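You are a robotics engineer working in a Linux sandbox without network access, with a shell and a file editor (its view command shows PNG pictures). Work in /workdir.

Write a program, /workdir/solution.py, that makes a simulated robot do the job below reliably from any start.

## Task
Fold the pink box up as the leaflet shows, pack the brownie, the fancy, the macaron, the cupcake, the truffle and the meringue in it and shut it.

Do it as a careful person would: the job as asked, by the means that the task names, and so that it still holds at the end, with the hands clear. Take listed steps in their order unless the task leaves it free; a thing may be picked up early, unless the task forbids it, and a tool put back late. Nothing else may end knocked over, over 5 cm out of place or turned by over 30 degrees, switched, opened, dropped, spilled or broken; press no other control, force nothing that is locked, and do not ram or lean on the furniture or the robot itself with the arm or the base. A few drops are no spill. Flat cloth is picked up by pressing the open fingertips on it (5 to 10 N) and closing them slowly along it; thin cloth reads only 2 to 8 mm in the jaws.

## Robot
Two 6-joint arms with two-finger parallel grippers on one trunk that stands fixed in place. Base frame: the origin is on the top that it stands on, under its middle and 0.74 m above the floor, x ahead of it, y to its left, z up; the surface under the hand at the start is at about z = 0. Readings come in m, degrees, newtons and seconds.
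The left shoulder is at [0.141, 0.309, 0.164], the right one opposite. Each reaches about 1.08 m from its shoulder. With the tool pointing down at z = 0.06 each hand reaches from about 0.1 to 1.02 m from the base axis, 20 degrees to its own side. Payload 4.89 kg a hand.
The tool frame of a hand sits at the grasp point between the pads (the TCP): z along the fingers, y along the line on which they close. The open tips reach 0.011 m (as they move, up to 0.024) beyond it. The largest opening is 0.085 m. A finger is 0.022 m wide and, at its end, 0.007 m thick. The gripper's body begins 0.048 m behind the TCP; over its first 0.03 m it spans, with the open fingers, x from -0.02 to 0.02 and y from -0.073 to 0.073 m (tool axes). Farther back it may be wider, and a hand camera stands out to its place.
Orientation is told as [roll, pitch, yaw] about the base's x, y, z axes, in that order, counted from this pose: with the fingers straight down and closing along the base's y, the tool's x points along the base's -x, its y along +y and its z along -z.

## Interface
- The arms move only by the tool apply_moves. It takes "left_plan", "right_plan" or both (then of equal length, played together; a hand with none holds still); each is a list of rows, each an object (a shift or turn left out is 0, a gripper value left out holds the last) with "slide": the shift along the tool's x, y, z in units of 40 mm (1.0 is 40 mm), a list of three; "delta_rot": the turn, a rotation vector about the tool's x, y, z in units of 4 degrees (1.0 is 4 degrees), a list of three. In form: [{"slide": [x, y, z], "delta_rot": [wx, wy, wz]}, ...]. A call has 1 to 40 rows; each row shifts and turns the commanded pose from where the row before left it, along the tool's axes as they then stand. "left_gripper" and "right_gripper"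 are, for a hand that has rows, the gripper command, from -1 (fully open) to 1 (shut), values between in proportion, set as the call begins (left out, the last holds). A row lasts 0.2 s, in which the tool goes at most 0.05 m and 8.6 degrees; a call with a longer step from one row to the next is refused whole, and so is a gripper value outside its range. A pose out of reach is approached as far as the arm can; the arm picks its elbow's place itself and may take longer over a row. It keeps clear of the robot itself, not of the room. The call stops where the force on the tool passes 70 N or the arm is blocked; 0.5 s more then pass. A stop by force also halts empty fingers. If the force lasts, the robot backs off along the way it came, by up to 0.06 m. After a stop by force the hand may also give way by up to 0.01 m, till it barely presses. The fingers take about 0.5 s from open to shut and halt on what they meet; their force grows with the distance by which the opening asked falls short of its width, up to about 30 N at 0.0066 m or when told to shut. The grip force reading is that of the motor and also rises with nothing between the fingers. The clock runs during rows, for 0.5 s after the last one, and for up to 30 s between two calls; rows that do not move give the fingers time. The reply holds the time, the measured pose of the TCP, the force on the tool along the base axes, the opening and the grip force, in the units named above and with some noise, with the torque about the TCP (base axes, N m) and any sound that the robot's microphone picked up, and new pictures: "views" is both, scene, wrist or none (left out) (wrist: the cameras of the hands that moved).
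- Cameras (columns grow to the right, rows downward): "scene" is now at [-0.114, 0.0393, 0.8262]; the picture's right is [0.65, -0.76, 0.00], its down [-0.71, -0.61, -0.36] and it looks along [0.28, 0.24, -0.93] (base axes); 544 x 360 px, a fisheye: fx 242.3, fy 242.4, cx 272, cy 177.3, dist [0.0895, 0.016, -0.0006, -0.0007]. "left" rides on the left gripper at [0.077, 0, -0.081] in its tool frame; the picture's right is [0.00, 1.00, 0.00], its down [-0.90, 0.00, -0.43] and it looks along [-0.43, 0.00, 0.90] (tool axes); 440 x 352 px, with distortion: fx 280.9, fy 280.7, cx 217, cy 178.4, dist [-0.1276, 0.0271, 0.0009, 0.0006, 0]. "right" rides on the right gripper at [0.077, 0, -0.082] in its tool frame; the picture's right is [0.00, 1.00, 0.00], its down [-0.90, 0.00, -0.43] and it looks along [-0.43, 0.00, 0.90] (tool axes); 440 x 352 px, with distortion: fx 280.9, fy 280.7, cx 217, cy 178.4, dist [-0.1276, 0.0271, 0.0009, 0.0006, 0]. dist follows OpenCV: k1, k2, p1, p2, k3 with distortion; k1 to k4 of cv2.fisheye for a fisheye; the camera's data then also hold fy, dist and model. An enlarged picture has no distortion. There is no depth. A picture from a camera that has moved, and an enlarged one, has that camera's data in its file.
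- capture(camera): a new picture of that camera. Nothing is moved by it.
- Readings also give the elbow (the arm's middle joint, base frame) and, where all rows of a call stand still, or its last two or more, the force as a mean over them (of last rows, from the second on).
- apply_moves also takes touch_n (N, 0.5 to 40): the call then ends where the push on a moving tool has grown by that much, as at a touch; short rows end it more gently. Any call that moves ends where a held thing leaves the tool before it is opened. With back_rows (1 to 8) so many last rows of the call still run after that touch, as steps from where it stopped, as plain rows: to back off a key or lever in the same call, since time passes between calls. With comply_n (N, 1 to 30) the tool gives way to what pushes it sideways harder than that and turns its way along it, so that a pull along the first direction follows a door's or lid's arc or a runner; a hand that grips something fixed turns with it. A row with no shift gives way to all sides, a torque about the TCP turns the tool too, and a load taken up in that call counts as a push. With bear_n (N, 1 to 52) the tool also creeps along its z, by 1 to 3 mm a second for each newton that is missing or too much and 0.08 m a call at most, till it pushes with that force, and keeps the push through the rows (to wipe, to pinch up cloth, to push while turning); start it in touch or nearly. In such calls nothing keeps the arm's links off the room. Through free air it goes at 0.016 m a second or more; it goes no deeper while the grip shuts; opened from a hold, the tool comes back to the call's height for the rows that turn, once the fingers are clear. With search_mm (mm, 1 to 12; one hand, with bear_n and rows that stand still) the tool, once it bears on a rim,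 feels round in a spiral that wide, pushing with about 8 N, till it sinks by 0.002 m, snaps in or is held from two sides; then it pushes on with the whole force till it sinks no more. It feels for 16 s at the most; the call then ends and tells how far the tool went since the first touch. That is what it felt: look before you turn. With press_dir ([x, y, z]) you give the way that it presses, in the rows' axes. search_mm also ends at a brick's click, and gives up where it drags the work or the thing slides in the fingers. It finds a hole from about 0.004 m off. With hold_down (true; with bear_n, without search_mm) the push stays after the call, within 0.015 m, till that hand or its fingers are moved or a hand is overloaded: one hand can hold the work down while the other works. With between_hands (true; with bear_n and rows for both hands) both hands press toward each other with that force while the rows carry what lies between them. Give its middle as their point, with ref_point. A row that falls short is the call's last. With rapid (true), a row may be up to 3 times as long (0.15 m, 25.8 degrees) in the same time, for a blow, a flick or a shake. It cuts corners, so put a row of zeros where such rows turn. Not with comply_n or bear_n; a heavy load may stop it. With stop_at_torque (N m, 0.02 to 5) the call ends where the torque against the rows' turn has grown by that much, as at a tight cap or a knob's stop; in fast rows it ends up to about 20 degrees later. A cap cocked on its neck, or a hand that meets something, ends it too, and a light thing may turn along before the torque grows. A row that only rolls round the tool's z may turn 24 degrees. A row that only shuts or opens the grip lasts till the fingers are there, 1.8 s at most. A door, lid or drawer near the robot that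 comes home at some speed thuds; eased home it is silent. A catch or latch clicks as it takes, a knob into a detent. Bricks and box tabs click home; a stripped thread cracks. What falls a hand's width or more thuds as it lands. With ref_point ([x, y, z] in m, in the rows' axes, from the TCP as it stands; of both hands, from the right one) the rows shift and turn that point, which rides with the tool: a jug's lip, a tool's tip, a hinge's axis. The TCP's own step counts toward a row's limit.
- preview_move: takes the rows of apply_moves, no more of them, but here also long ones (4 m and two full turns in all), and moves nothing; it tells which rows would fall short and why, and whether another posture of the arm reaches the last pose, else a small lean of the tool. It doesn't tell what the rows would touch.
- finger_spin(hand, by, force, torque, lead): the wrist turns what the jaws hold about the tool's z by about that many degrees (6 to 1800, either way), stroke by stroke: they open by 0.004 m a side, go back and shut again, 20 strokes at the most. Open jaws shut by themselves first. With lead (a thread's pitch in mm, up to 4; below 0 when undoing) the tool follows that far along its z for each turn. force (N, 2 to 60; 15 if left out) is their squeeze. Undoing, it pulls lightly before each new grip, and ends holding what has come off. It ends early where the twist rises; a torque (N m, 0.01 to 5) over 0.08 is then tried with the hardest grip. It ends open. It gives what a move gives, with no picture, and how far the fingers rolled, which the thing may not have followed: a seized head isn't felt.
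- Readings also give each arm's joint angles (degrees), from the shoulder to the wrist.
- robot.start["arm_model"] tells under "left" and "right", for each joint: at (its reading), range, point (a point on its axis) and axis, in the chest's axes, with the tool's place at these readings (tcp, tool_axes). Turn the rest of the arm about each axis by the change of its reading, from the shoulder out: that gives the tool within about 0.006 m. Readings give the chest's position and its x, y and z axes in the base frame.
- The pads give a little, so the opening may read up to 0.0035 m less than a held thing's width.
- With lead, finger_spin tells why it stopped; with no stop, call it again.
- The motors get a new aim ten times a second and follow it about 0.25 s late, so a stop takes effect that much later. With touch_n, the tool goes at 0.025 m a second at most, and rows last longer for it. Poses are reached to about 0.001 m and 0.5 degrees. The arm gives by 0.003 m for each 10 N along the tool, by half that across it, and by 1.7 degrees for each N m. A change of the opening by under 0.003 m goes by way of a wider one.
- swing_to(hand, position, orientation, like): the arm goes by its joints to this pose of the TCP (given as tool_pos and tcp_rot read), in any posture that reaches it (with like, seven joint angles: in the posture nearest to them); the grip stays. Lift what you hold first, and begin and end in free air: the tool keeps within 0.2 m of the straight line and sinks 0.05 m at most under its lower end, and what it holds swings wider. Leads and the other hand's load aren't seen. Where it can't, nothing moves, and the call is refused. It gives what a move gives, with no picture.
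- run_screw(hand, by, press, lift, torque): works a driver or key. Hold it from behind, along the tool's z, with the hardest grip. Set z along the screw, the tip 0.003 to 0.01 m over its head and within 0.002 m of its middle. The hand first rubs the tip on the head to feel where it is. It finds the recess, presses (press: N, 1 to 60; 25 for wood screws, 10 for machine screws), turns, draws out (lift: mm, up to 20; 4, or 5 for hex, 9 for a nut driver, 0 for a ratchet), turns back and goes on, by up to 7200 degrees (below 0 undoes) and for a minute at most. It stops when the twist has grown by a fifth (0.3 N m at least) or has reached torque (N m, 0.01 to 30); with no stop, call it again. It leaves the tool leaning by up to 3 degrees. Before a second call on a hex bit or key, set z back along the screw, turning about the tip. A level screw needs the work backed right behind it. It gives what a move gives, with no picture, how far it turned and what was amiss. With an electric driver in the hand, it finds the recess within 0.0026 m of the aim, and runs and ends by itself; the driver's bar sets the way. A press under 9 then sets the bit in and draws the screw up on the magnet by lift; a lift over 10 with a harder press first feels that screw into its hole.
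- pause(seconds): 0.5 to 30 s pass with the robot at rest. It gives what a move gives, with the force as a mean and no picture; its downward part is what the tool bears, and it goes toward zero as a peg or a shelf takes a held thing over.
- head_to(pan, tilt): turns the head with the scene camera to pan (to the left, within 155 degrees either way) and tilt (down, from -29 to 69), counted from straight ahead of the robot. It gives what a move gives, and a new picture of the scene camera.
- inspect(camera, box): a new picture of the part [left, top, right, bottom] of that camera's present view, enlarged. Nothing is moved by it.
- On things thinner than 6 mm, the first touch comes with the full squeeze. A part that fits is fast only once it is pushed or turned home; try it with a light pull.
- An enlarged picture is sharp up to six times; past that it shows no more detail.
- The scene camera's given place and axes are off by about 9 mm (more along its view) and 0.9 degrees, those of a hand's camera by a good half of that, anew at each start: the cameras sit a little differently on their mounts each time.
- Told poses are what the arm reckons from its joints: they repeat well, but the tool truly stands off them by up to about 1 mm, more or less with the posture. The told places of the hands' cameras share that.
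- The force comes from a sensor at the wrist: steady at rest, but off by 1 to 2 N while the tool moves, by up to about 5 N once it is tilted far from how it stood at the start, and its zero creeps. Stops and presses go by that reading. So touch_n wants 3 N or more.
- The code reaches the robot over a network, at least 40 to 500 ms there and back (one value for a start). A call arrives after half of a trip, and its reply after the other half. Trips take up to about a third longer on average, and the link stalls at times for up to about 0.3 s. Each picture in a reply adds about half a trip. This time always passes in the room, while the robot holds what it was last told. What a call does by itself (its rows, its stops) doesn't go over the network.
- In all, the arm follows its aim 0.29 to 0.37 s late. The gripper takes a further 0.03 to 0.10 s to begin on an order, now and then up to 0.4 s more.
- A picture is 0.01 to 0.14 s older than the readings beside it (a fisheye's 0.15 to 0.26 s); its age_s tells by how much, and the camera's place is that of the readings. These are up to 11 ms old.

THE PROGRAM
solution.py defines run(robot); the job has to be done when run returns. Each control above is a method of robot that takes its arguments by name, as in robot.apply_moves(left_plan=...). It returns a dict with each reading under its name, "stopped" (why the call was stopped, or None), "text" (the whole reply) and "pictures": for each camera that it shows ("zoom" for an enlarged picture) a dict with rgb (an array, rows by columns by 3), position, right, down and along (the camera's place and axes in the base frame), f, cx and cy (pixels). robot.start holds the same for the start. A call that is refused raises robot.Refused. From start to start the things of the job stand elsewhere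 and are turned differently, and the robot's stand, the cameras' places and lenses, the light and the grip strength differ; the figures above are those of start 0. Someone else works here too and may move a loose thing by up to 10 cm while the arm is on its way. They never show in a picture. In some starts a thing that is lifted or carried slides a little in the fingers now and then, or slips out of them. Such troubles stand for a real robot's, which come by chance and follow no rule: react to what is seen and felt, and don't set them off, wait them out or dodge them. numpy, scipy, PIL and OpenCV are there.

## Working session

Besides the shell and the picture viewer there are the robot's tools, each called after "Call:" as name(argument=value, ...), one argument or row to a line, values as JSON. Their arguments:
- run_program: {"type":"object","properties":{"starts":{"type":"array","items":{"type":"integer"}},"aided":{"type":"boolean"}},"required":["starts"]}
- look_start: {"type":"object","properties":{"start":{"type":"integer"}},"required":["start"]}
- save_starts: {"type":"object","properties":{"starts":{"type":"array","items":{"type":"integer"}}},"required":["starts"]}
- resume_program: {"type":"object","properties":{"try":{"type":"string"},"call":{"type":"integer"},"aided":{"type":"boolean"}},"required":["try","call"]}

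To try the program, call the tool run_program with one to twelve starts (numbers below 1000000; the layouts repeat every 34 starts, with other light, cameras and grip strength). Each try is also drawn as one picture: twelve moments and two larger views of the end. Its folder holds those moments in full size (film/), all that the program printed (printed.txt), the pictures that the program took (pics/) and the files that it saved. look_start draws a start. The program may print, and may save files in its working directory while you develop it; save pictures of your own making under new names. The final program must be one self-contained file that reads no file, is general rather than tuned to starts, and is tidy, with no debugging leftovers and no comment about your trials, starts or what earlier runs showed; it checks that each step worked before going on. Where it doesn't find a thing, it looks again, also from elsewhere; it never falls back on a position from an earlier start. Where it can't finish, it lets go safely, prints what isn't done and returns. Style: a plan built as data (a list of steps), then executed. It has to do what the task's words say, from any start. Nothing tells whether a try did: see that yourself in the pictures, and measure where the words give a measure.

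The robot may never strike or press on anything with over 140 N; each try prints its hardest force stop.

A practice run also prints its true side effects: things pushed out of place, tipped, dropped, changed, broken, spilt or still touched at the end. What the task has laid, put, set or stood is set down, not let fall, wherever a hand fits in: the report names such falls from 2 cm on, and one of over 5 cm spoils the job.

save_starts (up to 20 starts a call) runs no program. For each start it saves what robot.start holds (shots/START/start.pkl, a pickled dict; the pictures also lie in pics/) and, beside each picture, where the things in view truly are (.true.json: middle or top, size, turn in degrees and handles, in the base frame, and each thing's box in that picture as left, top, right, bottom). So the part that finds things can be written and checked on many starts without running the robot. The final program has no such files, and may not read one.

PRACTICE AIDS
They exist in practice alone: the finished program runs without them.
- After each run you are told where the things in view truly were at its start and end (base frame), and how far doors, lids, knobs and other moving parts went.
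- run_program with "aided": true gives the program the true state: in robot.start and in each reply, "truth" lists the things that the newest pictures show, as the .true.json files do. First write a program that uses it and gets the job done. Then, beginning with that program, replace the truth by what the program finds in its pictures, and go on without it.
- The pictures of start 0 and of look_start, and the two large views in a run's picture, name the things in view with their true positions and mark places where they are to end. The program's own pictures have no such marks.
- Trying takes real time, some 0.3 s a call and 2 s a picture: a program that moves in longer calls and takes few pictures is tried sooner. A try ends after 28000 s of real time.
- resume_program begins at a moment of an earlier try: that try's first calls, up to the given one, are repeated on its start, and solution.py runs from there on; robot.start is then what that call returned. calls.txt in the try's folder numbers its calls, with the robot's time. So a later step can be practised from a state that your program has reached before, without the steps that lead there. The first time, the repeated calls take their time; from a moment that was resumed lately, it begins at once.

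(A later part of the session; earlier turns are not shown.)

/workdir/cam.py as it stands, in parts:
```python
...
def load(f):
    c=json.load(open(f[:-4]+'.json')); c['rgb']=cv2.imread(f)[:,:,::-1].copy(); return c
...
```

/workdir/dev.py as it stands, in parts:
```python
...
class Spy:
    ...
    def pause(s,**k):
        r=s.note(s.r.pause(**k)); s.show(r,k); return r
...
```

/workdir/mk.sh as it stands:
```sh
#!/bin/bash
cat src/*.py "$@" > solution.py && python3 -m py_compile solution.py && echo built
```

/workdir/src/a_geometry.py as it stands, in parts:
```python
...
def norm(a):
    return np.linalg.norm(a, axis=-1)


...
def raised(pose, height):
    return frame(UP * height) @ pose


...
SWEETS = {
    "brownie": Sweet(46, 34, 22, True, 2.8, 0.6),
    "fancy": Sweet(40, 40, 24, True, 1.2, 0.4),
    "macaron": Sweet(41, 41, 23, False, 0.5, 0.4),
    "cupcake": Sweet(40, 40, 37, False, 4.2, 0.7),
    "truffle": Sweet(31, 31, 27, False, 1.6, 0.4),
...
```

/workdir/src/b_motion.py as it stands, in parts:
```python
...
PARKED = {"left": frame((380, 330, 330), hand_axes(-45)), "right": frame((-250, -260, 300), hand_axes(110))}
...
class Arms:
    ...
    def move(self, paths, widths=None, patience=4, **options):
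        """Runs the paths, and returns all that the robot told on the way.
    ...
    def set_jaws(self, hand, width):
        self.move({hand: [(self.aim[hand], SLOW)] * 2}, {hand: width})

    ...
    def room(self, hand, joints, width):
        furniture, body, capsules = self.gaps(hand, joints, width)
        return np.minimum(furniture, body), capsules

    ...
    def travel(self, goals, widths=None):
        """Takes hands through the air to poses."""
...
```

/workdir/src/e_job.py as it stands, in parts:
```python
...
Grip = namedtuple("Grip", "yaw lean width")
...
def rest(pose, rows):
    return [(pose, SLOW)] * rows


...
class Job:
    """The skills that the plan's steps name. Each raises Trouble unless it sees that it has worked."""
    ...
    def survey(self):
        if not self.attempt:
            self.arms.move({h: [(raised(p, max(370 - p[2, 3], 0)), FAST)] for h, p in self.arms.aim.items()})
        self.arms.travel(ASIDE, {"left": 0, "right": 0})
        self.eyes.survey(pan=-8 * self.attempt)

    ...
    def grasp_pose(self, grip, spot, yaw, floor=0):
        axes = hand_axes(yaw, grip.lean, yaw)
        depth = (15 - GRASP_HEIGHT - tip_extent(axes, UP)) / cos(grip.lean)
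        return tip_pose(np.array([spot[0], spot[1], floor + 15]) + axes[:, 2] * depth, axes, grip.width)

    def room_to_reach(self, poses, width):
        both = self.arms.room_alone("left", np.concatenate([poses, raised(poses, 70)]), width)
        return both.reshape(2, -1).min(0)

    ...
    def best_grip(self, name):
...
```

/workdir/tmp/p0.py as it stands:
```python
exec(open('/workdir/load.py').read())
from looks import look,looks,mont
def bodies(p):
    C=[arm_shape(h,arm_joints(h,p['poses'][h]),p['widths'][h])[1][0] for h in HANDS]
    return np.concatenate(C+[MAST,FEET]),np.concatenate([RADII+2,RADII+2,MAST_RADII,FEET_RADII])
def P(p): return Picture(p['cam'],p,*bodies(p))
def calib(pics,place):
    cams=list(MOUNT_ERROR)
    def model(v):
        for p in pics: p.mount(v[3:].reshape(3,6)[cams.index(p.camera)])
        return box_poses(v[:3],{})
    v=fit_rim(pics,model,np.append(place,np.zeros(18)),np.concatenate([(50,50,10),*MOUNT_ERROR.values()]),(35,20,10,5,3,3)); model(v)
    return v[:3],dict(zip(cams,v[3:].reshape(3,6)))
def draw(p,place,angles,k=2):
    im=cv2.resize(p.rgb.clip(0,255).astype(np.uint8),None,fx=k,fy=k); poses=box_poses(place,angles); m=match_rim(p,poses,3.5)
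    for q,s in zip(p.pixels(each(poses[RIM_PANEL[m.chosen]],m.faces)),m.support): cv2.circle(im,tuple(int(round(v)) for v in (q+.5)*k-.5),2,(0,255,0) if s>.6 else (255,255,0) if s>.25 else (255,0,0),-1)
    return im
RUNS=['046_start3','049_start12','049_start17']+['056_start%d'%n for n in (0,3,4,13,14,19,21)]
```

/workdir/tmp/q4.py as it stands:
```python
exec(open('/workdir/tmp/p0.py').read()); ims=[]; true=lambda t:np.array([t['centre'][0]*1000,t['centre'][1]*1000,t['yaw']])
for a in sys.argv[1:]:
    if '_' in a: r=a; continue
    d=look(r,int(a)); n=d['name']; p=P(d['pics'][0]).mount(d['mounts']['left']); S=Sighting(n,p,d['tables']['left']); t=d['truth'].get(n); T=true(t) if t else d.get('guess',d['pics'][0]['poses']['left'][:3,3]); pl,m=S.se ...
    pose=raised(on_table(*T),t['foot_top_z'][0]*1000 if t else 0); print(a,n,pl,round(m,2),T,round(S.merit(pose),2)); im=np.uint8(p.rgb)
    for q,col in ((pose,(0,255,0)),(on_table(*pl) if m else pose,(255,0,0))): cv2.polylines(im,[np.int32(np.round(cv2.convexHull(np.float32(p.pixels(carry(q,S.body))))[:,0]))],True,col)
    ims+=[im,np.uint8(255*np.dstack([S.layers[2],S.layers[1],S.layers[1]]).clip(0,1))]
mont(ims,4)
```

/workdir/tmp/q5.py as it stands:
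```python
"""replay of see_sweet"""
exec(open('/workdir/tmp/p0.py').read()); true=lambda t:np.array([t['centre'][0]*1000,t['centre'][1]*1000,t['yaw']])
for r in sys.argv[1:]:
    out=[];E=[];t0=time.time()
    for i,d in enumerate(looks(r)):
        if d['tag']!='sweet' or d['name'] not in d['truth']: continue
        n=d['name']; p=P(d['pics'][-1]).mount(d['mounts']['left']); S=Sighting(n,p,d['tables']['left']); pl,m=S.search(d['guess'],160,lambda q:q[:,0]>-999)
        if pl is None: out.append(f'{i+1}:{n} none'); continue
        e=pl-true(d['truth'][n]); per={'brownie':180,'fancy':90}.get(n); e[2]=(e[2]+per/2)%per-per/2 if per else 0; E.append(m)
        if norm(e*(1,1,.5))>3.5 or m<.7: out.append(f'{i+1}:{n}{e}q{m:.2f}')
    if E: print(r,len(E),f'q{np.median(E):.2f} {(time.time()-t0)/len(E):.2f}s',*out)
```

Call:
run_program(
  starts=[46,71,76,73],
  aided=true,
)

```text
start 46: the program ran to its end; ended at 685 s after 308 calls; force stops 0; side effects: taste brownie broken; taste cupcake broken; picture: runs/073_start46/film.png
truly, at the start (base frame, m): pink box middle [0.053, -0.201, 0.001], turned 143.0 degrees; brownie middle [0.491, 0.07, 0.011], turned -133.0 degrees; pink box inside top [0.052, -0.202, 0.002], turned 143.0 degrees; fancy middle [0.054, 0.222, 0.012], turned -143.0 degrees; macaron middle [0.271, 0.167, 0.012], turned 96.0 degrees; cupcake middle [0.486, 0.461, 0.018], turned 132.0 degrees; truffle middle [0.375, 0.184, 0.013], turned 108.0 degrees; meringue middle [0.36, 0.376, 0.016], turned -93.0 degrees; leaflet middle [0.383, -0.267, 0.133], turned -96.0 degrees; pink box left front ear middle [0.218, -0.193, 0.001], turned to -0.0 degrees (shut 90.0, open 0.0); pink box inner wall middle [0.151, -0.072, 0.001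], turned to -0.0 degrees (shut 90.0, open 0.0); pink box wall top middle [0.134, -0.094, 0.001], turned to -0.0 degrees (shut 90.0, open 0.0)
truly, at the end (base frame, m): pink box middle [0.053, -0.201, 0.001], turned 143.0 degrees; brownie middle [0.494, 0.07, 0.005], turned -132.0 degrees; pink box inside top [0.052, -0.202, 0.002], turned 143.0 degrees; fancy middle [0.054, 0.222, 0.012], turned -143.0 degrees; macaron middle [0.271, 0.167, 0.012], turned 96.0 degrees; cupcake middle [0.49, 0.456, 0.014], turned 132.0 degrees; truffle middle [0.375, 0.184, 0.013], turned 108.0 degrees; meringue middle [0.36, 0.376, 0.016], turned -93.0 degrees; pink box right lid wing middle [-0.169, -0.297, 0.001], turned to 0.0 degrees (shut 90.0, open 0.0); pink box right back ear middle [-0.112, -0.207, 0.001], turned to 0.0 degrees (shut 90.0, open 0.0); pink box lid middle [-0.074, -0.366, 0.001], turned to 0.0 degrees (shut 90.0, open 0.0); pink box lid flap middle [-0.133, -0.444, 0.001], turned to 0.0 degrees (shut 90.0, open 0.0); pink box back wall middle [-0.012, -0.285, 0.001], turned to -0.0 degrees (shut 90.0, open 0.0); pink box right side middle [-0.048, -0.124, 0.001], turned to 0.0 degrees (shut 90.0, open 0.0); pink box left lid wing middle [0.018, -0.44, 0.001], turned to 0.0 degrees (shut 90.0, open 0.0)
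truly, parts that move: pink box left front ear turns from 90 (shut) to 0 (open) degrees: -0 at the start, -0 to -0 on the way, -0 at the end; pink box inner wall turns from 90 (shut) to 0 (open) degrees: -0 at the start, -0 to -0 on the way, -0 at the end; pink box wall top turns from 90 (shut) to 0 (open) degrees: -0 at the start, -0 to -0 on the way, -0 at the end; pink box right lid wing turns from 90 (shut) to 0 (open) degrees: 0 at the start, 0 to 0 on the way, 0 at the end; pink box right back ear turns from 90 (shut) to 0 (open) degrees: 0 at the start, 0 to 0 on the way, 0 at the end; pink box lid turns from 90 (shut) to 0 (open) degrees: 0 at the start, 0 to 0 on the way, 0 at the end; pink box lid flap turns from 90 (shut) to 0 (open) degrees: 0 at the start, 0 to 0 on the way, 0 at the end; pink box back wall turns from 90 (shut) to 0 (open) degrees: -0 at the start, -0 to -0 on the way, -0 at the end
br 0 0 F18.3 g2.1 0.1 s46 t0; br 0 1.5 F17.9 g2.0 0.1 s46 t0; br 0 -3 F20.3 g2.5 0.1 s47 t0; br 0 0 F19.6 g2.9 0.0 s47 t0; br 0 0 F18.7 g2.7 0.1 s47 t0; br 0 0 F22.5 g3.1 0.0 s48 t0; 
cu 0 0 F2.5 g1.3 1.3 s1 t0; cu 0 1.5 F4.4 g0.8 0.8 s1 t0; cu 0 -3 F17.3 g4.8 0.1 s48 t3; cu 0 0 F2.0 g0.8 0.7 s7 t3; cu 0 0 F1.7 g1.7 1.4 s6 t3; cu 0 0 F3.3 g1.1 1.2 s7 t3;

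start 71: the program ran to its end; ended at 715 s after 307 calls; force stops 0; side effects: taste brownie broken; taste cupcake broken; cupcake was let fall 4 cm into its place; picture: runs/073_start71/film.png
truly, at the start (base frame, m): pink box middle [0.152, -0.25, 0.001], turned 178.0 degrees; brownie middle [0.348, 0.095, 0.011], turned -62.0 degrees; pink box inside top [0.152, -0.251, 0.002], turned 178.0 degrees; fancy middle [0.019, 0.157, 0.012], turned -146.0 degrees; macaron middle [0.381, 0.004, 0.012], turned 34.0 degrees; cupcake middle [0.42, 0.401, 0.018], turned -161.0 degrees; meringue middle [0.462, 0.159, 0.016], turned -152.0 degrees; leaflet middle [0.443, -0.281, 0.133], turned -104.0 degrees; pink box left front ear middle [0.283, -0.149, 0.001], turned to -0.0 degrees (shut 90.0, open 0.0)
truly, at the end (base frame, m): pink box middle [0.152, -0.25, 0.001], turned 178.0 degrees; brownie middle [0.361, 0.096, 0.005], turned -62.0 degrees; pink box inside top [0.152, -0.251, 0.002], turned 178.0 degrees; fancy middle [0.019, 0.157, 0.012], turned -146.0 degrees; macaron middle [0.381, 0.004, 0.012], turned 34.0 degrees; cupcake middle [0.395, 0.385, 0.017], turned -161.0 degrees; meringue middle [0.462, 0.159, 0.016], turned -152.0 degrees; plug middle [0.25, 0.34, 0.014], turned -168.0 degrees; pink box right side middle [0.025, -0.244, 0.001], turned to 0.0 degrees (shut 90.0, open 0.0); pink box right back ear middle [0.021, -0.349, 0.001], turned to 0.0 degrees (shut 90.0, open 0.0); pink box right front ear middle [0.03, -0.138, 0.001], turned to -0.0 degrees (shut 90.0, open 0.0)
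truly, parts that move: pink box left front ear turns from 90 (shut) to 0 (open) degrees: -0 at the start, -0 to -0 on the way, -0 at the end; pink box right side turns from 90 (shut) to 0 (open) degrees: 0 at the start, 0 to 0 on the way, 0 at the end; pink box right front ear turns from 90 (shut) to 0 (open) degrees: -0 at the start, -0 to -0 on the way, -0 at the end; pink box right back ear turns from 90 (shut) to 0 (open) degrees: 0 at the start, 0 to 0 on the way, 0 at the end; pink box inner wall turns from 90 (shut) to 0 (open) degrees: -0 at the start, -0 to -0 on the way, -0 at the end; pink box wall top turns from 90 (shut) to 0 (open) degrees: -0 at the start, -0 to -0 on the way, -0 at the end; pink box front wall turns from 90 (shut) to 0 (open) degrees: -0 at the start, -0 to -0 on the way, -0 at the end; pink box left side turns from 90 (shut) to 0 (open) degrees: 0 at the start, 0 to 0 on the way, 0 at the end
br 0 0 F16.5 g2.2 0.1 s47 t0; br 0 1.5 F17.8 g2.3 0.1 s47 t0; br 0 -3 F18.9 g3.6 0.0 s48 t0; br 0 0 F21.1 g3.2 0.1 s48 t0; br 0 0 F25.4 g3.3 0.0 s48 t0; br 0 0 F18.8 g0.2 0.0 s48 t0; 
cu 0 0 F2.5 g1.3 0.7 s0 t0; cu 0 1.5 F4.0 g1.4 1.7 s0 t0; cu 0 -3 F3.8 g1.5 1.2 s1 t0; cu 0 0 F2.6 g0.1 0.0 s42 t0; cu 0 0 F7.6 g0.1 0.1 s45 t4; cu 0 0 F2.0 g0.0 0.0 s45 t4;

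start 76: the program ran to its end; ended at 623 s after 308 calls; force stops 0; side effects: taste brownie broken; picture: runs/073_start76/film.png
truly, at the start (base frame, m): pink box middle [0.054, -0.177, 0.001], turned 173.0 degrees; brownie middle [0.112, 0.189, 0.011], turned 94.0 degrees; pink box inside top [0.054, -0.178, 0.002], turned 173.0 degrees; fancy middle [0.416, 0.036, 0.012], turned 150.0 degrees; macaron middle [0.286, 0.035, 0.012], turned -124.0 degrees; cupcake middle [0.571, 0.273, 0.018], turned 173.0 degrees; truffle middle [0.48, 0.365, 0.013], turned 57.0 degrees; meringue middle [0.393, 0.193, 0.016], turned -8.0 degrees; leaflet middle [0.446, -0.24, 0.133], turned -79.0 degrees; plug middle [0.25, 0.34, 0.014], turned -168.0 degrees; pink box left front ear middle [0.192, -0.086, 0.001], turned to -0.0 degrees (shut 90.0, open 0.0)
truly, at the end (base frame, m): pink box middle [0.054, -0.177, 0.001], turned 173.0 degrees; brownie middle [0.113, 0.181, 0.006], turned 94.0 degrees; pink box inside top [0.054, -0.178, 0.002], turned 173.0 degrees; fancy middle [0.416, 0.036, 0.012], turned 150.0 degrees; macaron middle [0.286, 0.035, 0.012], turned -124.0 degrees; cupcake middle [0.58, 0.274, 0.018], turned 176.0 degrees; meringue middle [0.393, 0.193, 0.016], turned -8.0 degrees; plug middle [0.25, 0.34, 0.014], turned -168.0 degrees; pink box right back ear middle [-0.085, -0.265, 0.001], turned to 0.0 degrees (shut 90.0, open 0.0); pink box right lid wing middle [-0.089, -0.372, 0.001], turned to 0.0 degrees (shut 90.0, open 0.0); pink box right side middle [-0.072, -0.161, 0.001], turned to 0.0 degrees (shut 90.0, open 0.0); pink box right front ear middle [-0.059, -0.056, 0.001], turned to -0.0 degrees (shut 90.0, open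 0.0); pink box back wall middle [0.041, -0.282, 0.001], turned to -0.0 degrees (shut 90.0, open 0.0); pink box lid middle [0.029, -0.383, 0.001], turned to 0.0 degrees (shut 90.0, open 0.0)
truly, parts that move: pink box left front ear turns from 90 (shut) to 0 (open) degrees: -0 at the start, -0 to -0 on the way, -0 at the end; pink box right back ear turns from 90 (shut) to 0 (open) degrees: 0 at the start, 0 to 0 on the way, 0 at the end; pink box right lid wing turns from 90 (shut) to 0 (open) degrees: 0 at the start, 0 to 0 on the way, 0 at the end; pink box right side turns from 90 (shut) to 0 (open) degrees: 0 at the start, 0 to 0 on the way, 0 at the end; pink box right front ear turns from 90 (shut) to 0 (open) degrees: -0 at the start, -0 to -0 on the way, -0 at the end; pink box back wall turns from 90 (shut) to 0 (open) degrees: -0 at the start, -0 to -0 on the way, -0 at the end; pink box lid turns from 90 (shut) to 0 (open) degrees: 0 at the start, 0 to 0 on the way, 0 at the end; pink box inner wall turns from 90 (shut) to 0 (open) degrees: -0 at the start, -0 to -0 on the way, -0 at the end
br 12 0 F15.5 g3.9 0.0 s47 t1; br 12 1.5 F14.6 g2.3 0.0 s47 t1; br 12 -3 F18.3 g2.3 0.0 s47 t1; br 12 0 F12.0 g1.2 0.0 s47 t1; br 12 0 F2.5 g2.0 2.0 s5 t1; br 12 0 F9.1 g1.3 0.1 s47 t1; 
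cu -30 0 F3.6 g2.1 1.6 s0 t0; cu -30 1.5 F5.1 g2.0 2.3 s0 t0; cu -30 -3 F3.8 g2.2 1.7 s1 t0; cu -30 0 F3.2 g2.2 1.9 s1 t0; cu -30 0 F4.1 g2.2 1.6 s1 t0; cu -30 0 F2.5 g2.0 1.9 s0 t0;

start 73: the program ran to its end; ended at 631 s after 316 calls; force stops 0; side effects: taste brownie broken; taste cupcake broken; picture: runs/073_start73/film.png
truly, at the start (base frame, m): pink box middle [0.153, -0.22, 0.001], turned -163.0 degrees; brownie middle [0.277, 0.119, 0.011], turned -112.0 degrees; pink box inside top [0.153, -0.221, 0.002], turned -163.0 degrees; fancy middle [0.079, 0.086, 0.012], turned 49.0 degrees; macaron middle [0.002, 0.201, 0.012], turned -130.0 degrees; cupcake middle [0.314, -0.002, 0.018], turned 120.0 degrees; truffle middle [0.55, 0.304, 0.013], turned 152.0 degrees; meringue middle [0.418, 0.326, 0.016], turned -57.0 degrees; leaflet middle [0.482, -0.302, 0.133], turned -98.0 degrees; pink box left side middle [0.274, -0.183, 0.001], turned to 0.0 degrees (shut 90.0, open 0.0); pink box left back ear middle [0.305, -0.283, 0.001], turned to 0.0 degrees (shut 90.0, open 0.0); pink box left front ear middle [0.243, -0.081, 0.001], turned to -0.0 degrees (shut 90.0, open 0.0)
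truly, at the end (base frame, m): pink box middle [0.153, -0.22, 0.001], turned -163.0 degrees; brownie middle [0.266, 0.122, 0.006], turned -112.0 degrees; pink box inside top [0.153, -0.221, 0.002], turned -163.0 degrees; fancy middle [0.079, 0.086, 0.012], turned 49.0 degrees; macaron middle [0.002, 0.201, 0.012], turned -130.0 degrees; cupcake middle [0.318, -0.003, 0.013], turned 119.0 degrees; meringue middle [0.418, 0.326, 0.016], turned -57.0 degrees; pink box left front ear middle [0.243, -0.081, 0.001], turned to -0.0 degrees (shut 90.0, open 0.0); pink box left side middle [0.274, -0.183, 0.001], turned to 0.0 degrees (shut 90.0, open 0.0); pink box inner wall middle [0.105, -0.065, 0.001], turned to -0.0 degrees (shut 90.0, open 0.0); pink box wall top middle [0.114, -0.091, 0.001], turned to -0.0 degrees (shut 90.0, open 0.0); pink box front wall middle [0.122, -0.119, 0.001], turned to -0.0 degrees (shut 90.0, open 0.0); pink box left back ear middle [0.305, -0.283, 0.001], turned to 0.0 degrees (shut 90.0, open 0.0); leaflet middle [0.482, -0.302, 0.133], turned -98.0 degrees; pink box back wall middle [0.184, -0.321, 0.001], turned to -0.0 degrees (shut 90.0, open 0.0); plug middle [0.25, 0.34, 0.014], turned -168.0 degrees
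truly, parts that move: pink box left side turns from 90 (shut) to 0 (open) degrees: 0 at the start, 0 to 0 on the way, 0 at the end; pink box left back ear turns from 90 (shut) to 0 (open) degrees: 0 at the start, 0 to 0 on the way, 0 at the end; pink box left front ear turns from 90 (shut) to 0 (open) degrees: -0 at the start, -0 to -0 on the way, -0 at the end; pink box right front ear turns from 90 (shut) to 0 (open) degrees: -0 at the start, -0 to -0 on the way, -0 at the end; pink box right side turns from 90 (shut) to 0 (open) degrees: 0 at the start, 0 to 0 on the way, 0 at the end; pink box right back ear turns from 90 (shut) to 0 (open) degrees: 0 at the start, 0 to 0 on the way, 0 at the end; pink box inner wall turns from 90 (shut) to 0 (open) degrees: -0 at the start, -0 to -0 on the way, -0 at the end; pink box wall top turns from 90 (shut) to 0 (open) degrees: -0 at the start, -0 to -0 on the way, -0 at the end
br 0 0 F19.8 g2.5 0.0 s47 t0; br 0 1.5 F19.2 g3.5 0.0 s47 t0; br 0 -3 F19.5 g3.3 0.1 s47 t0; br 0 0 F20.9 g2.9 0.0 s47 t0; br 0 0 F17.4 g3.8 0.1 s47 t0; br 0 0 F17.1 g2.9 0.1 s47 t0; 
cu 0 0 F2.1 g1.7 1.7 s1 t0; cu 0 1.5 F17.6 g4.2 0.1 s49 t4; cu 0 -3 F4.8 g1.8 1.9 s7 t4; cu 0 0 F5.3 g1.8 1.4 s8 t4; cu 0 0 F13.9 g4.7 0.1 s49 t4; cu 0 0 F2.6 g2.0 1.6 s8 t4;
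```

```bash
cd /workdir && grep -n "bear_n" e1*.py | cut -c1-160; cat > q10.py <<'EOF'
import pickle,glob,sys,numpy as np
for r in sorted(glob.glob(f'runs/{sys.argv[1]}_*')):
    out=[];last=None
    for f in sorted(glob.glob(r+'/look*.pkl')):
        d=pickle.load(open(f,'rb'))
        if d['tag']=='held' and d['name'] in('brownie','cupcake'):
            z=(d['pics'][-1]['poses']['left']@d['in_hand'])[2,3]-d['truth'][d['name']]['foot_top_z'][0]*1000
            out.append((d['name'][:2]+' ' if d['name']!=last else '')+f"{z:.0f}"); last=d['name']
    print(r[-2:],*out)
EOF
python3 q10.py 071
cat > e18.py <<'EOF'

def run(robot):
    R=Spy(robot,True); job=Job(R); A=job.arms; E=job.eyes; job.survey(); R.show=lambda r,k:None
    def close(w):
        for s in (9,3.1,0): A.set_jaws('left',w+s)
        return np.mean([R.pause(seconds=.5)['left_grasp_force'] for _ in range(2)])
    for name,D in (('brownie',1.7),('cupcake',2.9)):
        if name not in R.T: continue
        def where():
            R.capture(camera='left'); t=R.T[name]; return np.array([t['centre'][0]*1000,t['centre'][1]*1000,t['yaw']])
        for _ in range(3):
            p=E.sweets[name]=where(); g=job.best_grip(name); pose=job.grasp_pose(g,p,g.yaw)
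            A.travel({**PARKED,'left':raised(pose,70)},{'left':g.width+18}); A.move({'left':[(raised(pose,42),10)]*3})
            if norm(where()-p)<2: break
        for axis in (0,1):
            if axis:
                gs=[Grip(g.yaw+a,l,SWEETS[name].length) for a in (90,-90) for l in (0,12,-12,25,-25,40,-40)]; p=where()
                poses=np.array([job.grasp_pose(x,p,x.yaw) for x in gs]); room=job.room_to_reach(poses,60); i=np.argmax(np.minimum(room,25)-[abs(x.lean)/10 for x in gs])
                if room[i]<10: break
                g,pose=gs[i],poses[i]; A.travel({'left':raised(pose,70)},{'left':g.width+18})
            A.move({'left':[(pose,10)]}); out=[]
            for d,n in ((D,24),(D+1,25)):
                fs=[]
                for i in range(n):
                    fs.append(close(g.width-d)); out.append(f'{fs[-1]:.1f}'.lstrip('0'))
                    if len(fs)>1 and max(fs[-2:])<(.15 if d==D else .4): break
                    if i%6==0 and d==D:
                        A.move({'left':[(raised(pose,18),6)]}); R.pause(seconds=20); where(); out[-1]+=f"(s{18-R.T[name]['foot_top_z'][0]*1000:.0f})"
                        A.move({'left':[(raised(pose,18-R.T[name]['foot_top_z'][0]*1000),6)]}); A.set_jaws('left',g.width+8); A.move({'left':[(pose,6)]})
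                out.append('|')
                if len(fs)<n: break
            print(name[:2],g.lean,*out)
            A.move({'left':rest(pose,2)+[(raised(pose,70),20)]},{'left':g.width+18})
EOF
./mk.sh dev.py e18.py
```

```text
68 br 1 -0 cu 0 1
69 br -0 -0 cu -0 -1
70 br 0 0 cu 0 -1
71 br 0 78 78 0 0 cu -0 1
72 br -2 -0 cu -1 -1 -1 -1
73 br -0 0 cu -0 -1
74 br -1 -1 cu -2 -1
75 br -0 -0 cu -3 2
76 br -1 -0 cu -1 -1
77 br -0 0 cu -1 -1
78 br -1 -1 cu -2 -2
79 br -0 -1 cu -0 -0
built
```

Call:
run_program(
  starts=[46,52,71,76],
  aided=true,
)

```text
start 46: the program ran to its end; ended at 1526 s after 869 calls; force stops 0; side effects: none; picture: runs/074_start46/film.png
truly, at the start (base frame, m): pink box middle [0.053, -0.201, 0.001], turned 143.0 degrees; brownie middle [0.491, 0.07, 0.011], turned -133.0 degrees; pink box inside top [0.052, -0.202, 0.002], turned 143.0 degrees; fancy middle [0.054, 0.222, 0.012], turned -143.0 degrees; macaron middle [0.271, 0.167, 0.012], turned 96.0 degrees; cupcake middle [0.486, 0.461, 0.018], turned 132.0 degrees; truffle middle [0.375, 0.184, 0.013], turned 108.0 degrees; meringue middle [0.36, 0.376, 0.016], turned -93.0 degrees; leaflet middle [0.383, -0.267, 0.133], turned -96.0 degrees; pink box left front ear middle [0.218, -0.193, 0.001], turned to -0.0 degrees (shut 90.0, open 0.0); pink box inner wall middle [0.151, -0.072, 0.001], turned to -0.0 degrees (shut 90.0, open 0.0); pink box wall top middle [0.134, -0.094, 0.001], turned to -0.0 degrees (shut 90.0, open 0.0)
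truly, at the end (base frame, m): pink box middle [0.053, -0.201, 0.001], turned 143.0 degrees; brownie middle [0.491, 0.069, 0.011], turned -133.0 degrees; pink box inside top [0.052, -0.202, 0.002], turned 143.0 degrees; fancy middle [0.054, 0.222, 0.012], turned -143.0 degrees; macaron middle [0.271, 0.167, 0.012], turned 96.0 degrees; cupcake middle [0.485, 0.462, 0.018], turned 132.0 degrees; truffle middle [0.375, 0.184, 0.013], turned 108.0 degrees; meringue middle [0.36, 0.376, 0.016], turned -93.0 degrees; pink box right lid wing middle [-0.169, -0.297, 0.001], turned to 0.0 degrees (shut 90.0, open 0.0); pink box right back ear middle [-0.112, -0.207, 0.001], turned to 0.0 degrees (shut 90.0, open 0.0); pink box lid middle [-0.074, -0.366, 0.001], turned to 0.0 degrees (shut 90.0, open 0.0); pink box lid flap middle [-0.133, -0.444, 0.001], turned to 0.0 degrees (shut 90.0, open 0.0); pink box back wall middle [-0.012, -0.285, 0.001], turned to -0.0 degrees (shut 90.0, open 0.0); pink box right side middle [-0.048, -0.124, 0.001], turned to 0.0 degrees (shut 90.0, open 0.0); pink box left lid wing middle [0.018, -0.44, 0.001], turned to 0.0 degrees (shut 90.0, open 0.0)
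truly, parts that move: pink box left front ear turns from 90 (shut) to 0 (open) degrees: -0 at the start, -0 to -0 on the way, -0 at the end; pink box inner wall turns from 90 (shut) to 0 (open) degrees: -0 at the start, -0 to -0 on the way, -0 at the end; pink box wall top turns from 90 (shut) to 0 (open) degrees: -0 at the start, -0 to -0 on the way, -0 at the end; pink box right lid wing turns from 90 (shut) to 0 (open) degrees: 0 at the start, 0 to 0 on the way, 0 at the end; pink box right back ear turns from 90 (shut) to 0 (open) degrees: 0 at the start, 0 to 0 on the way, 0 at the end; pink box lid turns from 90 (shut) to 0 (open) degrees: 0 at the start, 0 to 0 on the way, 0 at the end; pink box lid flap turns from 90 (shut) to 0 (open) degrees: 0 at the start, 0 to 0 on the way, 0 at the end; pink box back wall turns from 90 (shut) to 0 (open) degrees: -0 at the start, -0 to -0 on the way, -0 at the end
br 0 1.3(s0) .1 .1 |
br 0 1.1(s7) .5 .9 1.2 1.0 1.0 1.4(s18) 1.1 1.2 .6 .9 1.0 .9(s5) 1.1 1.1 1.0 .9 .9 .9(s3) 1.0 .3 1.2 1.4 1.3 | 1.6 .4 1.2 .9 .9 1.4 1.4 1.4 1.4 1.4 1.1 1.1 1.2 1.4 1.1 1.5 1.6 .9 1.0 1.4 .6 .7 .9 .8 .6 |
cu 0 .5(s0) .5 .4 1.1 .6 .6 .8(s0) .6 .5 .9 .9 .9 .7(s1) .4 .8 .3 .2 1.0 .8(s0) .6 .5 .5 .9 .8 | 1.2 .6 1.7 1.8 .5 .9 1.8 1.1 .9 .9 1.5 1.1 .8 2.5 1.5 1.0 .2 1.4 1.4 1.1 .6 .8 1.0 1.7 1.0 |
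cu 0 .6(s0) .6 .7 .5 .6 .8 .7(s1) .8 .5 1.1 .8 .6 .5(s0) .6 .3 .8 .8 .9 .7(s0) .8 .9 .6 1.1 1.2 | 1.4 .8 2.0 1.4 1.2 2.2 1.6 .6 1.1 1.1 .8 .8 .9 1.5 .6 1.1 .6 .9 1.6 1.1 .9 1.1 1.5 .5 1.4 |

start 52: the program ran to its end; ended at 1321 s after 894 calls; force stops 0; side effects: none; picture: runs/074_start52/film.png
truly, at the start (base frame, m): pink box middle [0.092, -0.182, 0.001], turned -172.0 degrees; brownie middle [0.228, 0.225, 0.011], turned 176.0 degrees; pink box inside top [0.093, -0.183, 0.002], turned -172.0 degrees; fancy middle [0.067, 0.112, 0.012], turned 93.0 degrees; macaron middle [0.28, 0.151, 0.012], turned -132.0 degrees; cupcake middle [0.401, 0.09, 0.018], turned -172.0 degrees; truffle middle [0.423, 0.311, 0.013], turned 19.0 degrees; meringue middle [0.359, 0.429, 0.016], turned -18.0 degrees; leaflet middle [0.446, -0.232, 0.133], turned -83.0 degrees; pink box left front ear middle [0.203, -0.059, 0.001], turned to -0.0 degrees (shut 90.0, open 0.0); plug middle [0.25, 0.34, 0.014], turned -168.0 degrees; pink box left side middle [0.218, -0.164, 0.001], turned to 0.0 degrees (shut 90.0, open 0.0)
truly, at the end (base frame, m): pink box middle [0.092, -0.182, 0.001], turned -172.0 degrees; brownie middle [0.228, 0.226, 0.011], turned 176.0 degrees; pink box inside top [0.093, -0.183, 0.002], turned -172.0 degrees; fancy middle [0.067, 0.112, 0.012], turned 93.0 degrees; macaron middle [0.28, 0.151, 0.012], turned -132.0 degrees; cupcake middle [0.4, 0.09, 0.018], turned -169.0 degrees; truffle middle [0.423, 0.311, 0.013], turned 19.0 degrees; meringue middle [0.359, 0.429, 0.016], turned -18.0 degrees; pink box left front ear middle [0.203, -0.059, 0.001], turned to -0.0 degrees (shut 90.0, open 0.0); plug middle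 [0.25, 0.34, 0.014], turned -168.0 degrees; leaflet middle [0.446, -0.232, 0.133], turned -83.0 degrees; pink box left side middle [0.218, -0.164, 0.001], turned to 0.0 degrees (shut 90.0, open 0.0); pink box inner wall middle [0.07, -0.021, 0.001], turned to -0.0 degrees (shut 90.0, open 0.0); pink box wall top middle [0.073, -0.049, 0.001], turned to -0.0 degrees (shut 90.0, open 0.0); pink box right side middle [-0.033, -0.2, 0.001], turned to 0.0 degrees (shut 90.0, open 0.0); pink box front wall middle [0.077, -0.077, 0.001], turned to -0.0 degrees (shut 90.0, open 0.0)
truly, parts that move: pink box left front ear turns from 90 (shut) to 0 (open) degrees: -0 at the start, -0 to -0 on the way, -0 at the end; pink box left side turns from 90 (shut) to 0 (open) degrees: 0 at the start, 0 to 0 on the way, 0 at the end; pink box right side turns from 90 (shut) to 0 (open) degrees: 0 at the start, 0 to 0 on the way, 0 at the end; pink box right back ear turns from 90 (shut) to 0 (open) degrees: 0 at the start, 0 to 0 on the way, 0 at the end; pink box right front ear turns from 90 (shut) to 0 (open) degrees: -0 at the start, -0 to -0 on the way, -0 at the end; pink box right lid wing turns from 90 (shut) to 0 (open) degrees: 0 at the start, 0 to 0 on the way, 0 at the end; pink box inner wall turns from 90 (shut) to 0 (open) degrees: -0 at the start, -0 to -0 on the way, -0 at the end; pink box wall top turns from 90 (shut) to 0 (open) degrees: -0 at the start, -0 to -0 on the way, -0 at the end
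br 12 .9(s0) .2 .6 .1 .1 |
br 0 1.4(s0) 1.1 1.1 1.4 1.2 .7 1.6(s0) 1.1 1.4 1.1 1.1 .7 1.2(s0) 1.1 1.3 1.0 1.1 .9 .7(s2) 1.1 1.2 1.1 1.1 .9 | 1.7 1.1 1.6 1.5 .9 1.6 1.3 1.4 .8 2.0 1.1 .8 1.6 1.6 1.2 1.9 1.4 1.7 1.8 .8 1.0 1.1 .9 .3 1.2 |
cu 0 1.5(s0) 1.0 2.0 .9 1.5 1.6 1.6(s0) .9 .8 1.8 1.4 1.6 1.5(s0) 1.3 .8 .8 1.0 1.8 .8(s0) .9 1.4 1.6 1.2 1.4 | 2.1 2.3 1.9 1.4 .9 1.5 1.4 1.8 1.4 1.2 1.5 1.6 .7 1.4 .4 1.4 1.6 .8 .8 .4 1.4 .6 1.5 1.7 1.2 |
cu 0 1.8(s0) .8 .9 .7 1.8 1.3 .8(s0) 1.2 1.5 .8 .2 1.5 1.5(s0) .7 1.4 1.6 1.1 .4 1.6(s1) 1.7 1.4 1.0 1.0 .3 | .4 1.5 1.4 1.1 .2 1.4 .8 .4 1.7 1.4 .8 1.9 1.5 .9 .8 .6 1.9 1.4 1.1 .8 1.5 .8 1.5 1.5 1.4 |

start 71: the program ran to its end; ended at 1250 s after 660 calls; force stops 0; side effects: none; picture: runs/074_start71/film.png
truly, at the start (base frame, m): pink box middle [0.152, -0.25, 0.001], turned 178.0 degrees; brownie middle [0.348, 0.095, 0.011], turned -62.0 degrees; pink box inside top [0.152, -0.251, 0.002], turned 178.0 degrees; fancy middle [0.019, 0.157, 0.012], turned -146.0 degrees; macaron middle [0.381, 0.004, 0.012], turned 34.0 degrees; cupcake middle [0.42, 0.401, 0.018], turned -161.0 degrees; meringue middle [0.462, 0.159, 0.016], turned -152.0 degrees; leaflet middle [0.443, -0.281, 0.133], turned -104.0 degrees; pink box left front ear middle [0.283, -0.149, 0.001], turned to -0.0 degrees (shut 90.0, open 0.0)
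truly, at the end (base frame, m): pink box middle [0.152, -0.25, 0.001], turned 178.0 degrees; brownie middle [0.348, 0.095, 0.011], turned -62.0 degrees; pink box inside top [0.152, -0.251, 0.002], turned 178.0 degrees; fancy middle [0.019, 0.157, 0.012], turned -146.0 degrees; macaron middle [0.381, 0.004, 0.012], turned 34.0 degrees; cupcake middle [0.42, 0.401, 0.018], turned -161.0 degrees; meringue middle [0.462, 0.159, 0.016], turned -152.0 degrees; plug middle [0.25, 0.34, 0.014], turned -168.0 degrees; pink box right side middle [0.025, -0.244, 0.001], turned to 0.0 degrees (shut 90.0, open 0.0); pink box right back ear middle [0.021, -0.349, 0.001], turned to 0.0 degrees (shut 90.0, open 0.0); pink box right front ear middle [0.03, -0.138, 0.001], turned to -0.0 degrees (shut 90.0, open 0.0)
truly, parts that move: pink box left front ear turns from 90 (shut) to 0 (open) degrees: -0 at the start, -0 to -0 on the way, -0 at the end; pink box right side turns from 90 (shut) to 0 (open) degrees: 0 at the start, 0 to 0 on the way, 0 at the end; pink box right front ear turns from 90 (shut) to 0 (open) degrees: -0 at the start, -0 to -0 on the way, -0 at the end; pink box right back ear turns from 90 (shut) to 0 (open) degrees: 0 at the start, 0 to 0 on the way, 0 at the end; pink box inner wall turns from 90 (shut) to 0 (open) degrees: -0 at the start, -0 to -0 on the way, -0 at the end; pink box wall top turns from 90 (shut) to 0 (open) degrees: -0 at the start, -0 to -0 on the way, -0 at the end; pink box front wall turns from 90 (shut) to 0 (open) degrees: -0 at the start, -0 to -0 on the way, -0 at the end; pink box left side turns from 90 (shut) to 0 (open) degrees: 0 at the start, 0 to 0 on the way, 0 at the end
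br 0 .8(s1) .7 .1 .1 |
br 0 1.4(s0) 1.5 1.3 1.4 1.6 1.1 .9(s0) .9 .7 1.1 1.0 .9 .9(s0) 1.3 .6 1.2 .5 1.0 1.0(s0) .9 1.1 .9 .8 .9 | 1.0 .9 1.0 1.4 .7 .9 1.1 .9 1.3 1.6 1.3 1.2 1.0 1.5 .9 .8 .9 1.2 1.3 .5 1.0 .9 1.1 1.1 .8 |
cu 0 .3(s0) .3 .5 .8 .4 .2 .2(s21) .1 .1 |
cu 0 1.1(s0) .8 .6 .3 .8 .6 .7(s0) .2 .8 .7 .7 .5 .2(s0) .5 1.2 .8 .7 .6 .6(s0) .9 .6 .9 .5 1.2 | .5 .5 .6 .9 .6 .9 .6 .6 .9 .6 .7 .5 .6 .4 .2 .5 .6 .4 .8 1.0 .7 .5 .4 .7 .6 |

start 76: the program ran to its end; ended at 845 s after 524 calls; force stops 0; side effects: none; picture: runs/074_start76/film.png
truly, at the start (base frame, m): pink box middle [0.054, -0.177, 0.001], turned 173.0 degrees; brownie middle [0.112, 0.189, 0.011], turned 94.0 degrees; pink box inside top [0.054, -0.178, 0.002], turned 173.0 degrees; fancy middle [0.416, 0.036, 0.012], turned 150.0 degrees; macaron middle [0.286, 0.035, 0.012], turned -124.0 degrees; cupcake middle [0.571, 0.273, 0.018], turned 173.0 degrees; truffle middle [0.48, 0.365, 0.013], turned 57.0 degrees; meringue middle [0.393, 0.193, 0.016], turned -8.0 degrees; leaflet middle [0.446, -0.24, 0.133], turned -79.0 degrees; plug middle [0.25, 0.34, 0.014], turned -168.0 degrees; pink box left front ear middle [0.192, -0.086, 0.001], turned to -0.0 degrees (shut 90.0, open 0.0)
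truly, at the end (base frame, m): pink box middle [0.054, -0.177, 0.001], turned 173.0 degrees; brownie middle [0.11, 0.187, 0.011], turned 94.0 degrees; pink box inside top [0.054, -0.178, 0.002], turned 173.0 degrees; fancy middle [0.416, 0.036, 0.012], turned 150.0 degrees; macaron middle [0.286, 0.035, 0.012], turned -124.0 degrees; cupcake middle [0.575, 0.274, 0.018], turned 174.0 degrees; meringue middle [0.393, 0.193, 0.016], turned -8.0 degrees; plug middle [0.25, 0.34, 0.014], turned -168.0 degrees; pink box right back ear middle [-0.085, -0.265, 0.001], turned to 0.0 degrees (shut 90.0, open 0.0); pink box right lid wing middle [-0.089, -0.372, 0.001], turned to 0.0 degrees (shut 90.0, open 0.0); pink box right side middle [-0.072, -0.161, 0.001], turned to 0.0 degrees (shut 90.0, open 0.0); pink box right front ear middle [-0.059, -0.056, 0.001], turned to -0.0 degrees (shut 90.0, open 0.0); pink box back wall middle [0.041, -0.282, 0.001], turned to -0.0 degrees (shut 90.0, open 0.0); pink box lid middle [0.029, -0.383, 0.001], turned to 0.0 degrees (shut 90.0, open 0.0)
truly, parts that move: pink box left front ear turns from 90 (shut) to 0 (open) degrees: -0 at the start, -0 to -0 on the way, -0 at the end; pink box right back ear turns from 90 (shut) to 0 (open) degrees: 0 at the start, 0 to 0 on the way, 0 at the end; pink box right lid wing turns from 90 (shut) to 0 (open) degrees: 0 at the start, 0 to 0 on the way, 0 at the end; pink box right side turns from 90 (shut) to 0 (open) degrees: 0 at the start, 0 to 0 on the way, 0 at the end; pink box right front ear turns from 90 (shut) to 0 (open) degrees: -0 at the start, -0 to -0 on the way, -0 at the end; pink box back wall turns from 90 (shut) to 0 (open) degrees: -0 at the start, -0 to -0 on the way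, -0 at the end; pink box lid turns from 90 (shut) to 0 (open) degrees: 0 at the start, 0 to 0 on the way, 0 at the end; pink box inner wall turns from 90 (shut) to 0 (open) degrees: -0 at the start, -0 to -0 on the way, -0 at the end
br 12 1.5(s0) .2 .1 .1 |
br -12 .8(s5) 1.1 1.5 .7 .9 1.2 1.2(s0) 1.2 1.6 1.3 1.1 1.1 1.4(s0) .8 .9 1.2 .9 .8 .9(s18) 1.0 1.1 .6 1.4 1.2 | 1.4 1.1 .8 1.4 .9 .9 .9 1.2 1.1 1.2 .8 1.4 1.2 1.1 1.4 1.2 1.1 1.0 1.4 1.1 .6 1.3 1.1 1.4 .9 |
cu -30 .8(s0) .2 .6 .4 .3 .2 .4(s0) .2 .3 .1 .7 .4 .5(s-1) .3 .3 .1 .4 .6 .5(s0) .3 .4 .3 .8 .5 | .6 1.9 1.6 1.6 .8 .9 .3 .7 .3 .3 |
```

```bash
cd /workdir; cat q4.py q5.py looks.py ed.py
```

```text
import pickle,glob,cv2,numpy as np
def look(run,n):
    d=pickle.load(open(glob.glob(f'/workdir/runs/{run}/look{n:03d}.pkl')[0],'rb'))
    for p in d['pics']: p['rgb']=cv2.imdecode(p['rgb'],1)
    if 'mounts' in d: d['mounts']={k:np.append(v,np.zeros(9-len(v))) for k,v in d['mounts'].items()}
    return d
def looks(run): return [look(run,int(f[-7:-4])) for f in sorted(glob.glob(f'/workdir/runs/{run}/look*.pkl'))]
def mont(ims,cols,out='/workdir/tmp/m.png',w=None):
    if w: ims=[cv2.resize(i,None,fx=w/i.shape[1],fy=w/i.shape[1],interpolation=cv2.INTER_AREA) for i in ims]
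    H=max(i.shape[0] for i in ims);W=max(i.shape[1] for i in ims); M=np.zeros(((len(ims)+cols-1)//cols*H,cols*W,3),np.uint8)
    for k,i in enumerate(ims): M[k//cols*H:k//cols*H+i.shape[0],k%cols*W:k%cols*W+i.shape[1]]=i if i.ndim==3 else i[...,None]
    cv2.imwrite(out,M[...,::-1])
def sub(path,*pairs):
    s=open('/workdir/'+path).read()
    for a,b in zip(pairs[::2],pairs[1::2]):
        if isinstance(a,tuple):
            i=s.index(a[0]); j=s.index(a[1],i) if a[1] else len(s); s=s[:i]+b+s[j:]
        else:
            assert s.count(a)>=1,('missing',a); s=s.replace(a,b)
    open('/workdir/'+path,'w').write(s)cat: q4.py: No such file or directory
cat: q5.py: No such file or directory
```

```bash
cd /workdir && ls tmp/*.py; cat tmp/q4.py tmp/q5.py tmp/p0.py load.py
```

```text
tmp/c1.py
tmp/c2.py
tmp/chk.py
tmp/dry.py
tmp/ears.py
tmp/ears2.py
tmp/edge.py
tmp/fake.py
tmp/fitp.py
tmp/g.py
tmp/h1.py
tmp/h2.py
tmp/h3.py
tmp/h4.py
tmp/l1.py
tmp/maps.py
tmp/o1.py
tmp/o2.py
tmp/o3.py
tmp/o4.py
tmp/one.py
tmp/p0.py
tmp/p1.py
tmp/p10.py
tmp/p11.py
tmp/p12.py
tmp/p13.py
tmp/p14.py
tmp/p15.py
tmp/p16.py
tmp/p17.py
tmp/p18.py
tmp/p2.py
tmp/p3.py
tmp/p4.py
tmp/p5.py
tmp/p6.py
tmp/p7.py
tmp/p8.py
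tmp/p9.py
tmp/pr.py
tmp/q1.py
tmp/q10.py
tmp/q2.py
tmp/q3.py
tmp/q4.py
tmp/q5.py
tmp/q6.py
tmp/q7.py
tmp/q8.py
tmp/q9.py
tmp/r1.py
tmp/s1.py
tmp/s2.py
tmp/s3.py
tmp/s4.py
tmp/sa.py
tmp/sc.py
tmp/se.py
tmp/se2.py
tmp/sol058.py
tmp/sp.py
tmp/sw.py
tmp/sw2.py
tmp/sw3.py
tmp/t1.py
tmp/t2.py
tmp/v.py
exec(open('/workdir/tmp/p0.py').read()); ims=[]; true=lambda t:np.array([t['centre'][0]*1000,t['centre'][1]*1000,t['yaw']])
for a in sys.argv[1:]:
    if '_' in a: r=a; continue
    d=look(r,int(a)); n=d['name']; p=P(d['pics'][0]).mount(d['mounts']['left']); S=Sighting(n,p,d['tables']['left']); t=d['truth'].get(n); T=true(t) if t else d.get('guess',d['pics'][0]['poses']['left'][:3,3]); pl,m=S.search(T,100,lambda q:q[:,0]>-999)
    pose=raised(on_table(*T),t['foot_top_z'][0]*1000 if t else 0); print(a,n,pl,round(m,2),T,round(S.merit(pose),2)); im=np.uint8(p.rgb)
    for q,col in ((pose,(0,255,0)),(on_table(*pl) if m else pose,(255,0,0))): cv2.polylines(im,[np.int32(np.round(cv2.convexHull(np.float32(p.pixels(carry(q,S.body))))[:,0]))],True,col)
    ims+=[im,np.uint8(255*np.dstack([S.layers[2],S.layers[1],S.layers[1]]).clip(0,1))]
mont(ims,4)
"""replay of see_sweet"""
exec(open('/workdir/tmp/p0.py').read()); true=lambda t:np.array([t['centre'][0]*1000,t['centre'][1]*1000,t['yaw']])
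for r in sys.argv[1:]:
    out=[];E=[];t0=time.time()
    for i,d in enumerate(looks(r)):
        if d['tag']!='sweet' or d['name'] not in d['truth']: continue
        n=d['name']; p=P(d['pics'][-1]).mount(d['mounts']['left']); S=Sighting(n,p,d['tables']['left']); pl,m=S.search(d['guess'],160,lambda q:q[:,0]>-999)
        if pl is None: out.append(f'{i+1}:{n} none'); continue
        e=pl-true(d['truth'][n]); per={'brownie':180,'fancy':90}.get(n); e[2]=(e[2]+per/2)%per-per/2 if per else 0; E.append(m)
        if norm(e*(1,1,.5))>3.5 or m<.7: out.append(f'{i+1}:{n}{e}q{m:.2f}')
    if E: print(r,len(E),f'q{np.median(E):.2f} {(time.time()-t0)/len(E):.2f}s',*out)
exec(open('/workdir/load.py').read())
from looks import look,looks,mont
def bodies(p):
    C=[arm_shape(h,arm_joints(h,p['poses'][h]),p['widths'][h])[1][0] for h in HANDS]
    return np.concatenate(C+[MAST,FEET]),np.concatenate([RADII+2,RADII+2,MAST_RADII,FEET_RADII])
def P(p): return Picture(p['cam'],p,*bodies(p))
def calib(pics,place):
    cams=list(MOUNT_ERROR)
    def model(v):
        for p in pics: p.mount(v[3:].reshape(3,6)[cams.index(p.camera)])
        return box_poses(v[:3],{})
    v=fit_rim(pics,model,np.append(place,np.zeros(18)),np.concatenate([(50,50,10),*MOUNT_ERROR.values()]),(35,20,10,5,3,3)); model(v)
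    return v[:3],dict(zip(cams,v[3:].reshape(3,6)))
def draw(p,place,angles,k=2):
    im=cv2.resize(p.rgb.clip(0,255).astype(np.uint8),None,fx=k,fy=k); poses=box_poses(place,angles); m=match_rim(p,poses,3.5)
    for q,s in zip(p.pixels(each(poses[RIM_PANEL[m.chosen]],m.faces)),m.support): cv2.circle(im,tuple(int(round(v)) for v in (q+.5)*k-.5),2,(0,255,0) if s>.6 else (255,255,0) if s>.25 else (255,0,0),-1)
    return im
RUNS=['046_start3','049_start12','049_start17']+['056_start%d'%n for n in (0,3,4,13,14,19,21)]
import sys,glob,time,pickle,itertools; sys.path.insert(0,'/workdir')
for _f in sorted(glob.glob('/workdir/src/*.py'))+['/workdir/dev.py']: exec(compile(open(_f).read(),_f,'exec'))
```

```bash
cd /workdir && export OMP_NUM_THREADS=1; python3 tmp/q4.py 071_start72 99 79 071_start78 73 071_start69 68
```

```text
99 cupcake [ 183.  -238.8    0. ] 0.86 [ 168. -239.  -57.] 0.83
79 fancy [119.2 139.4  18.6] 0.51 [120. 140. -72.] 0.49
73 fancy [290.4  71.9 135.1] 0.57 [ 290.   71. -136.] 0.5
68 brownie [328.8  71.4  27. ] 0.43 [344.  71.   3.] 0.45
```

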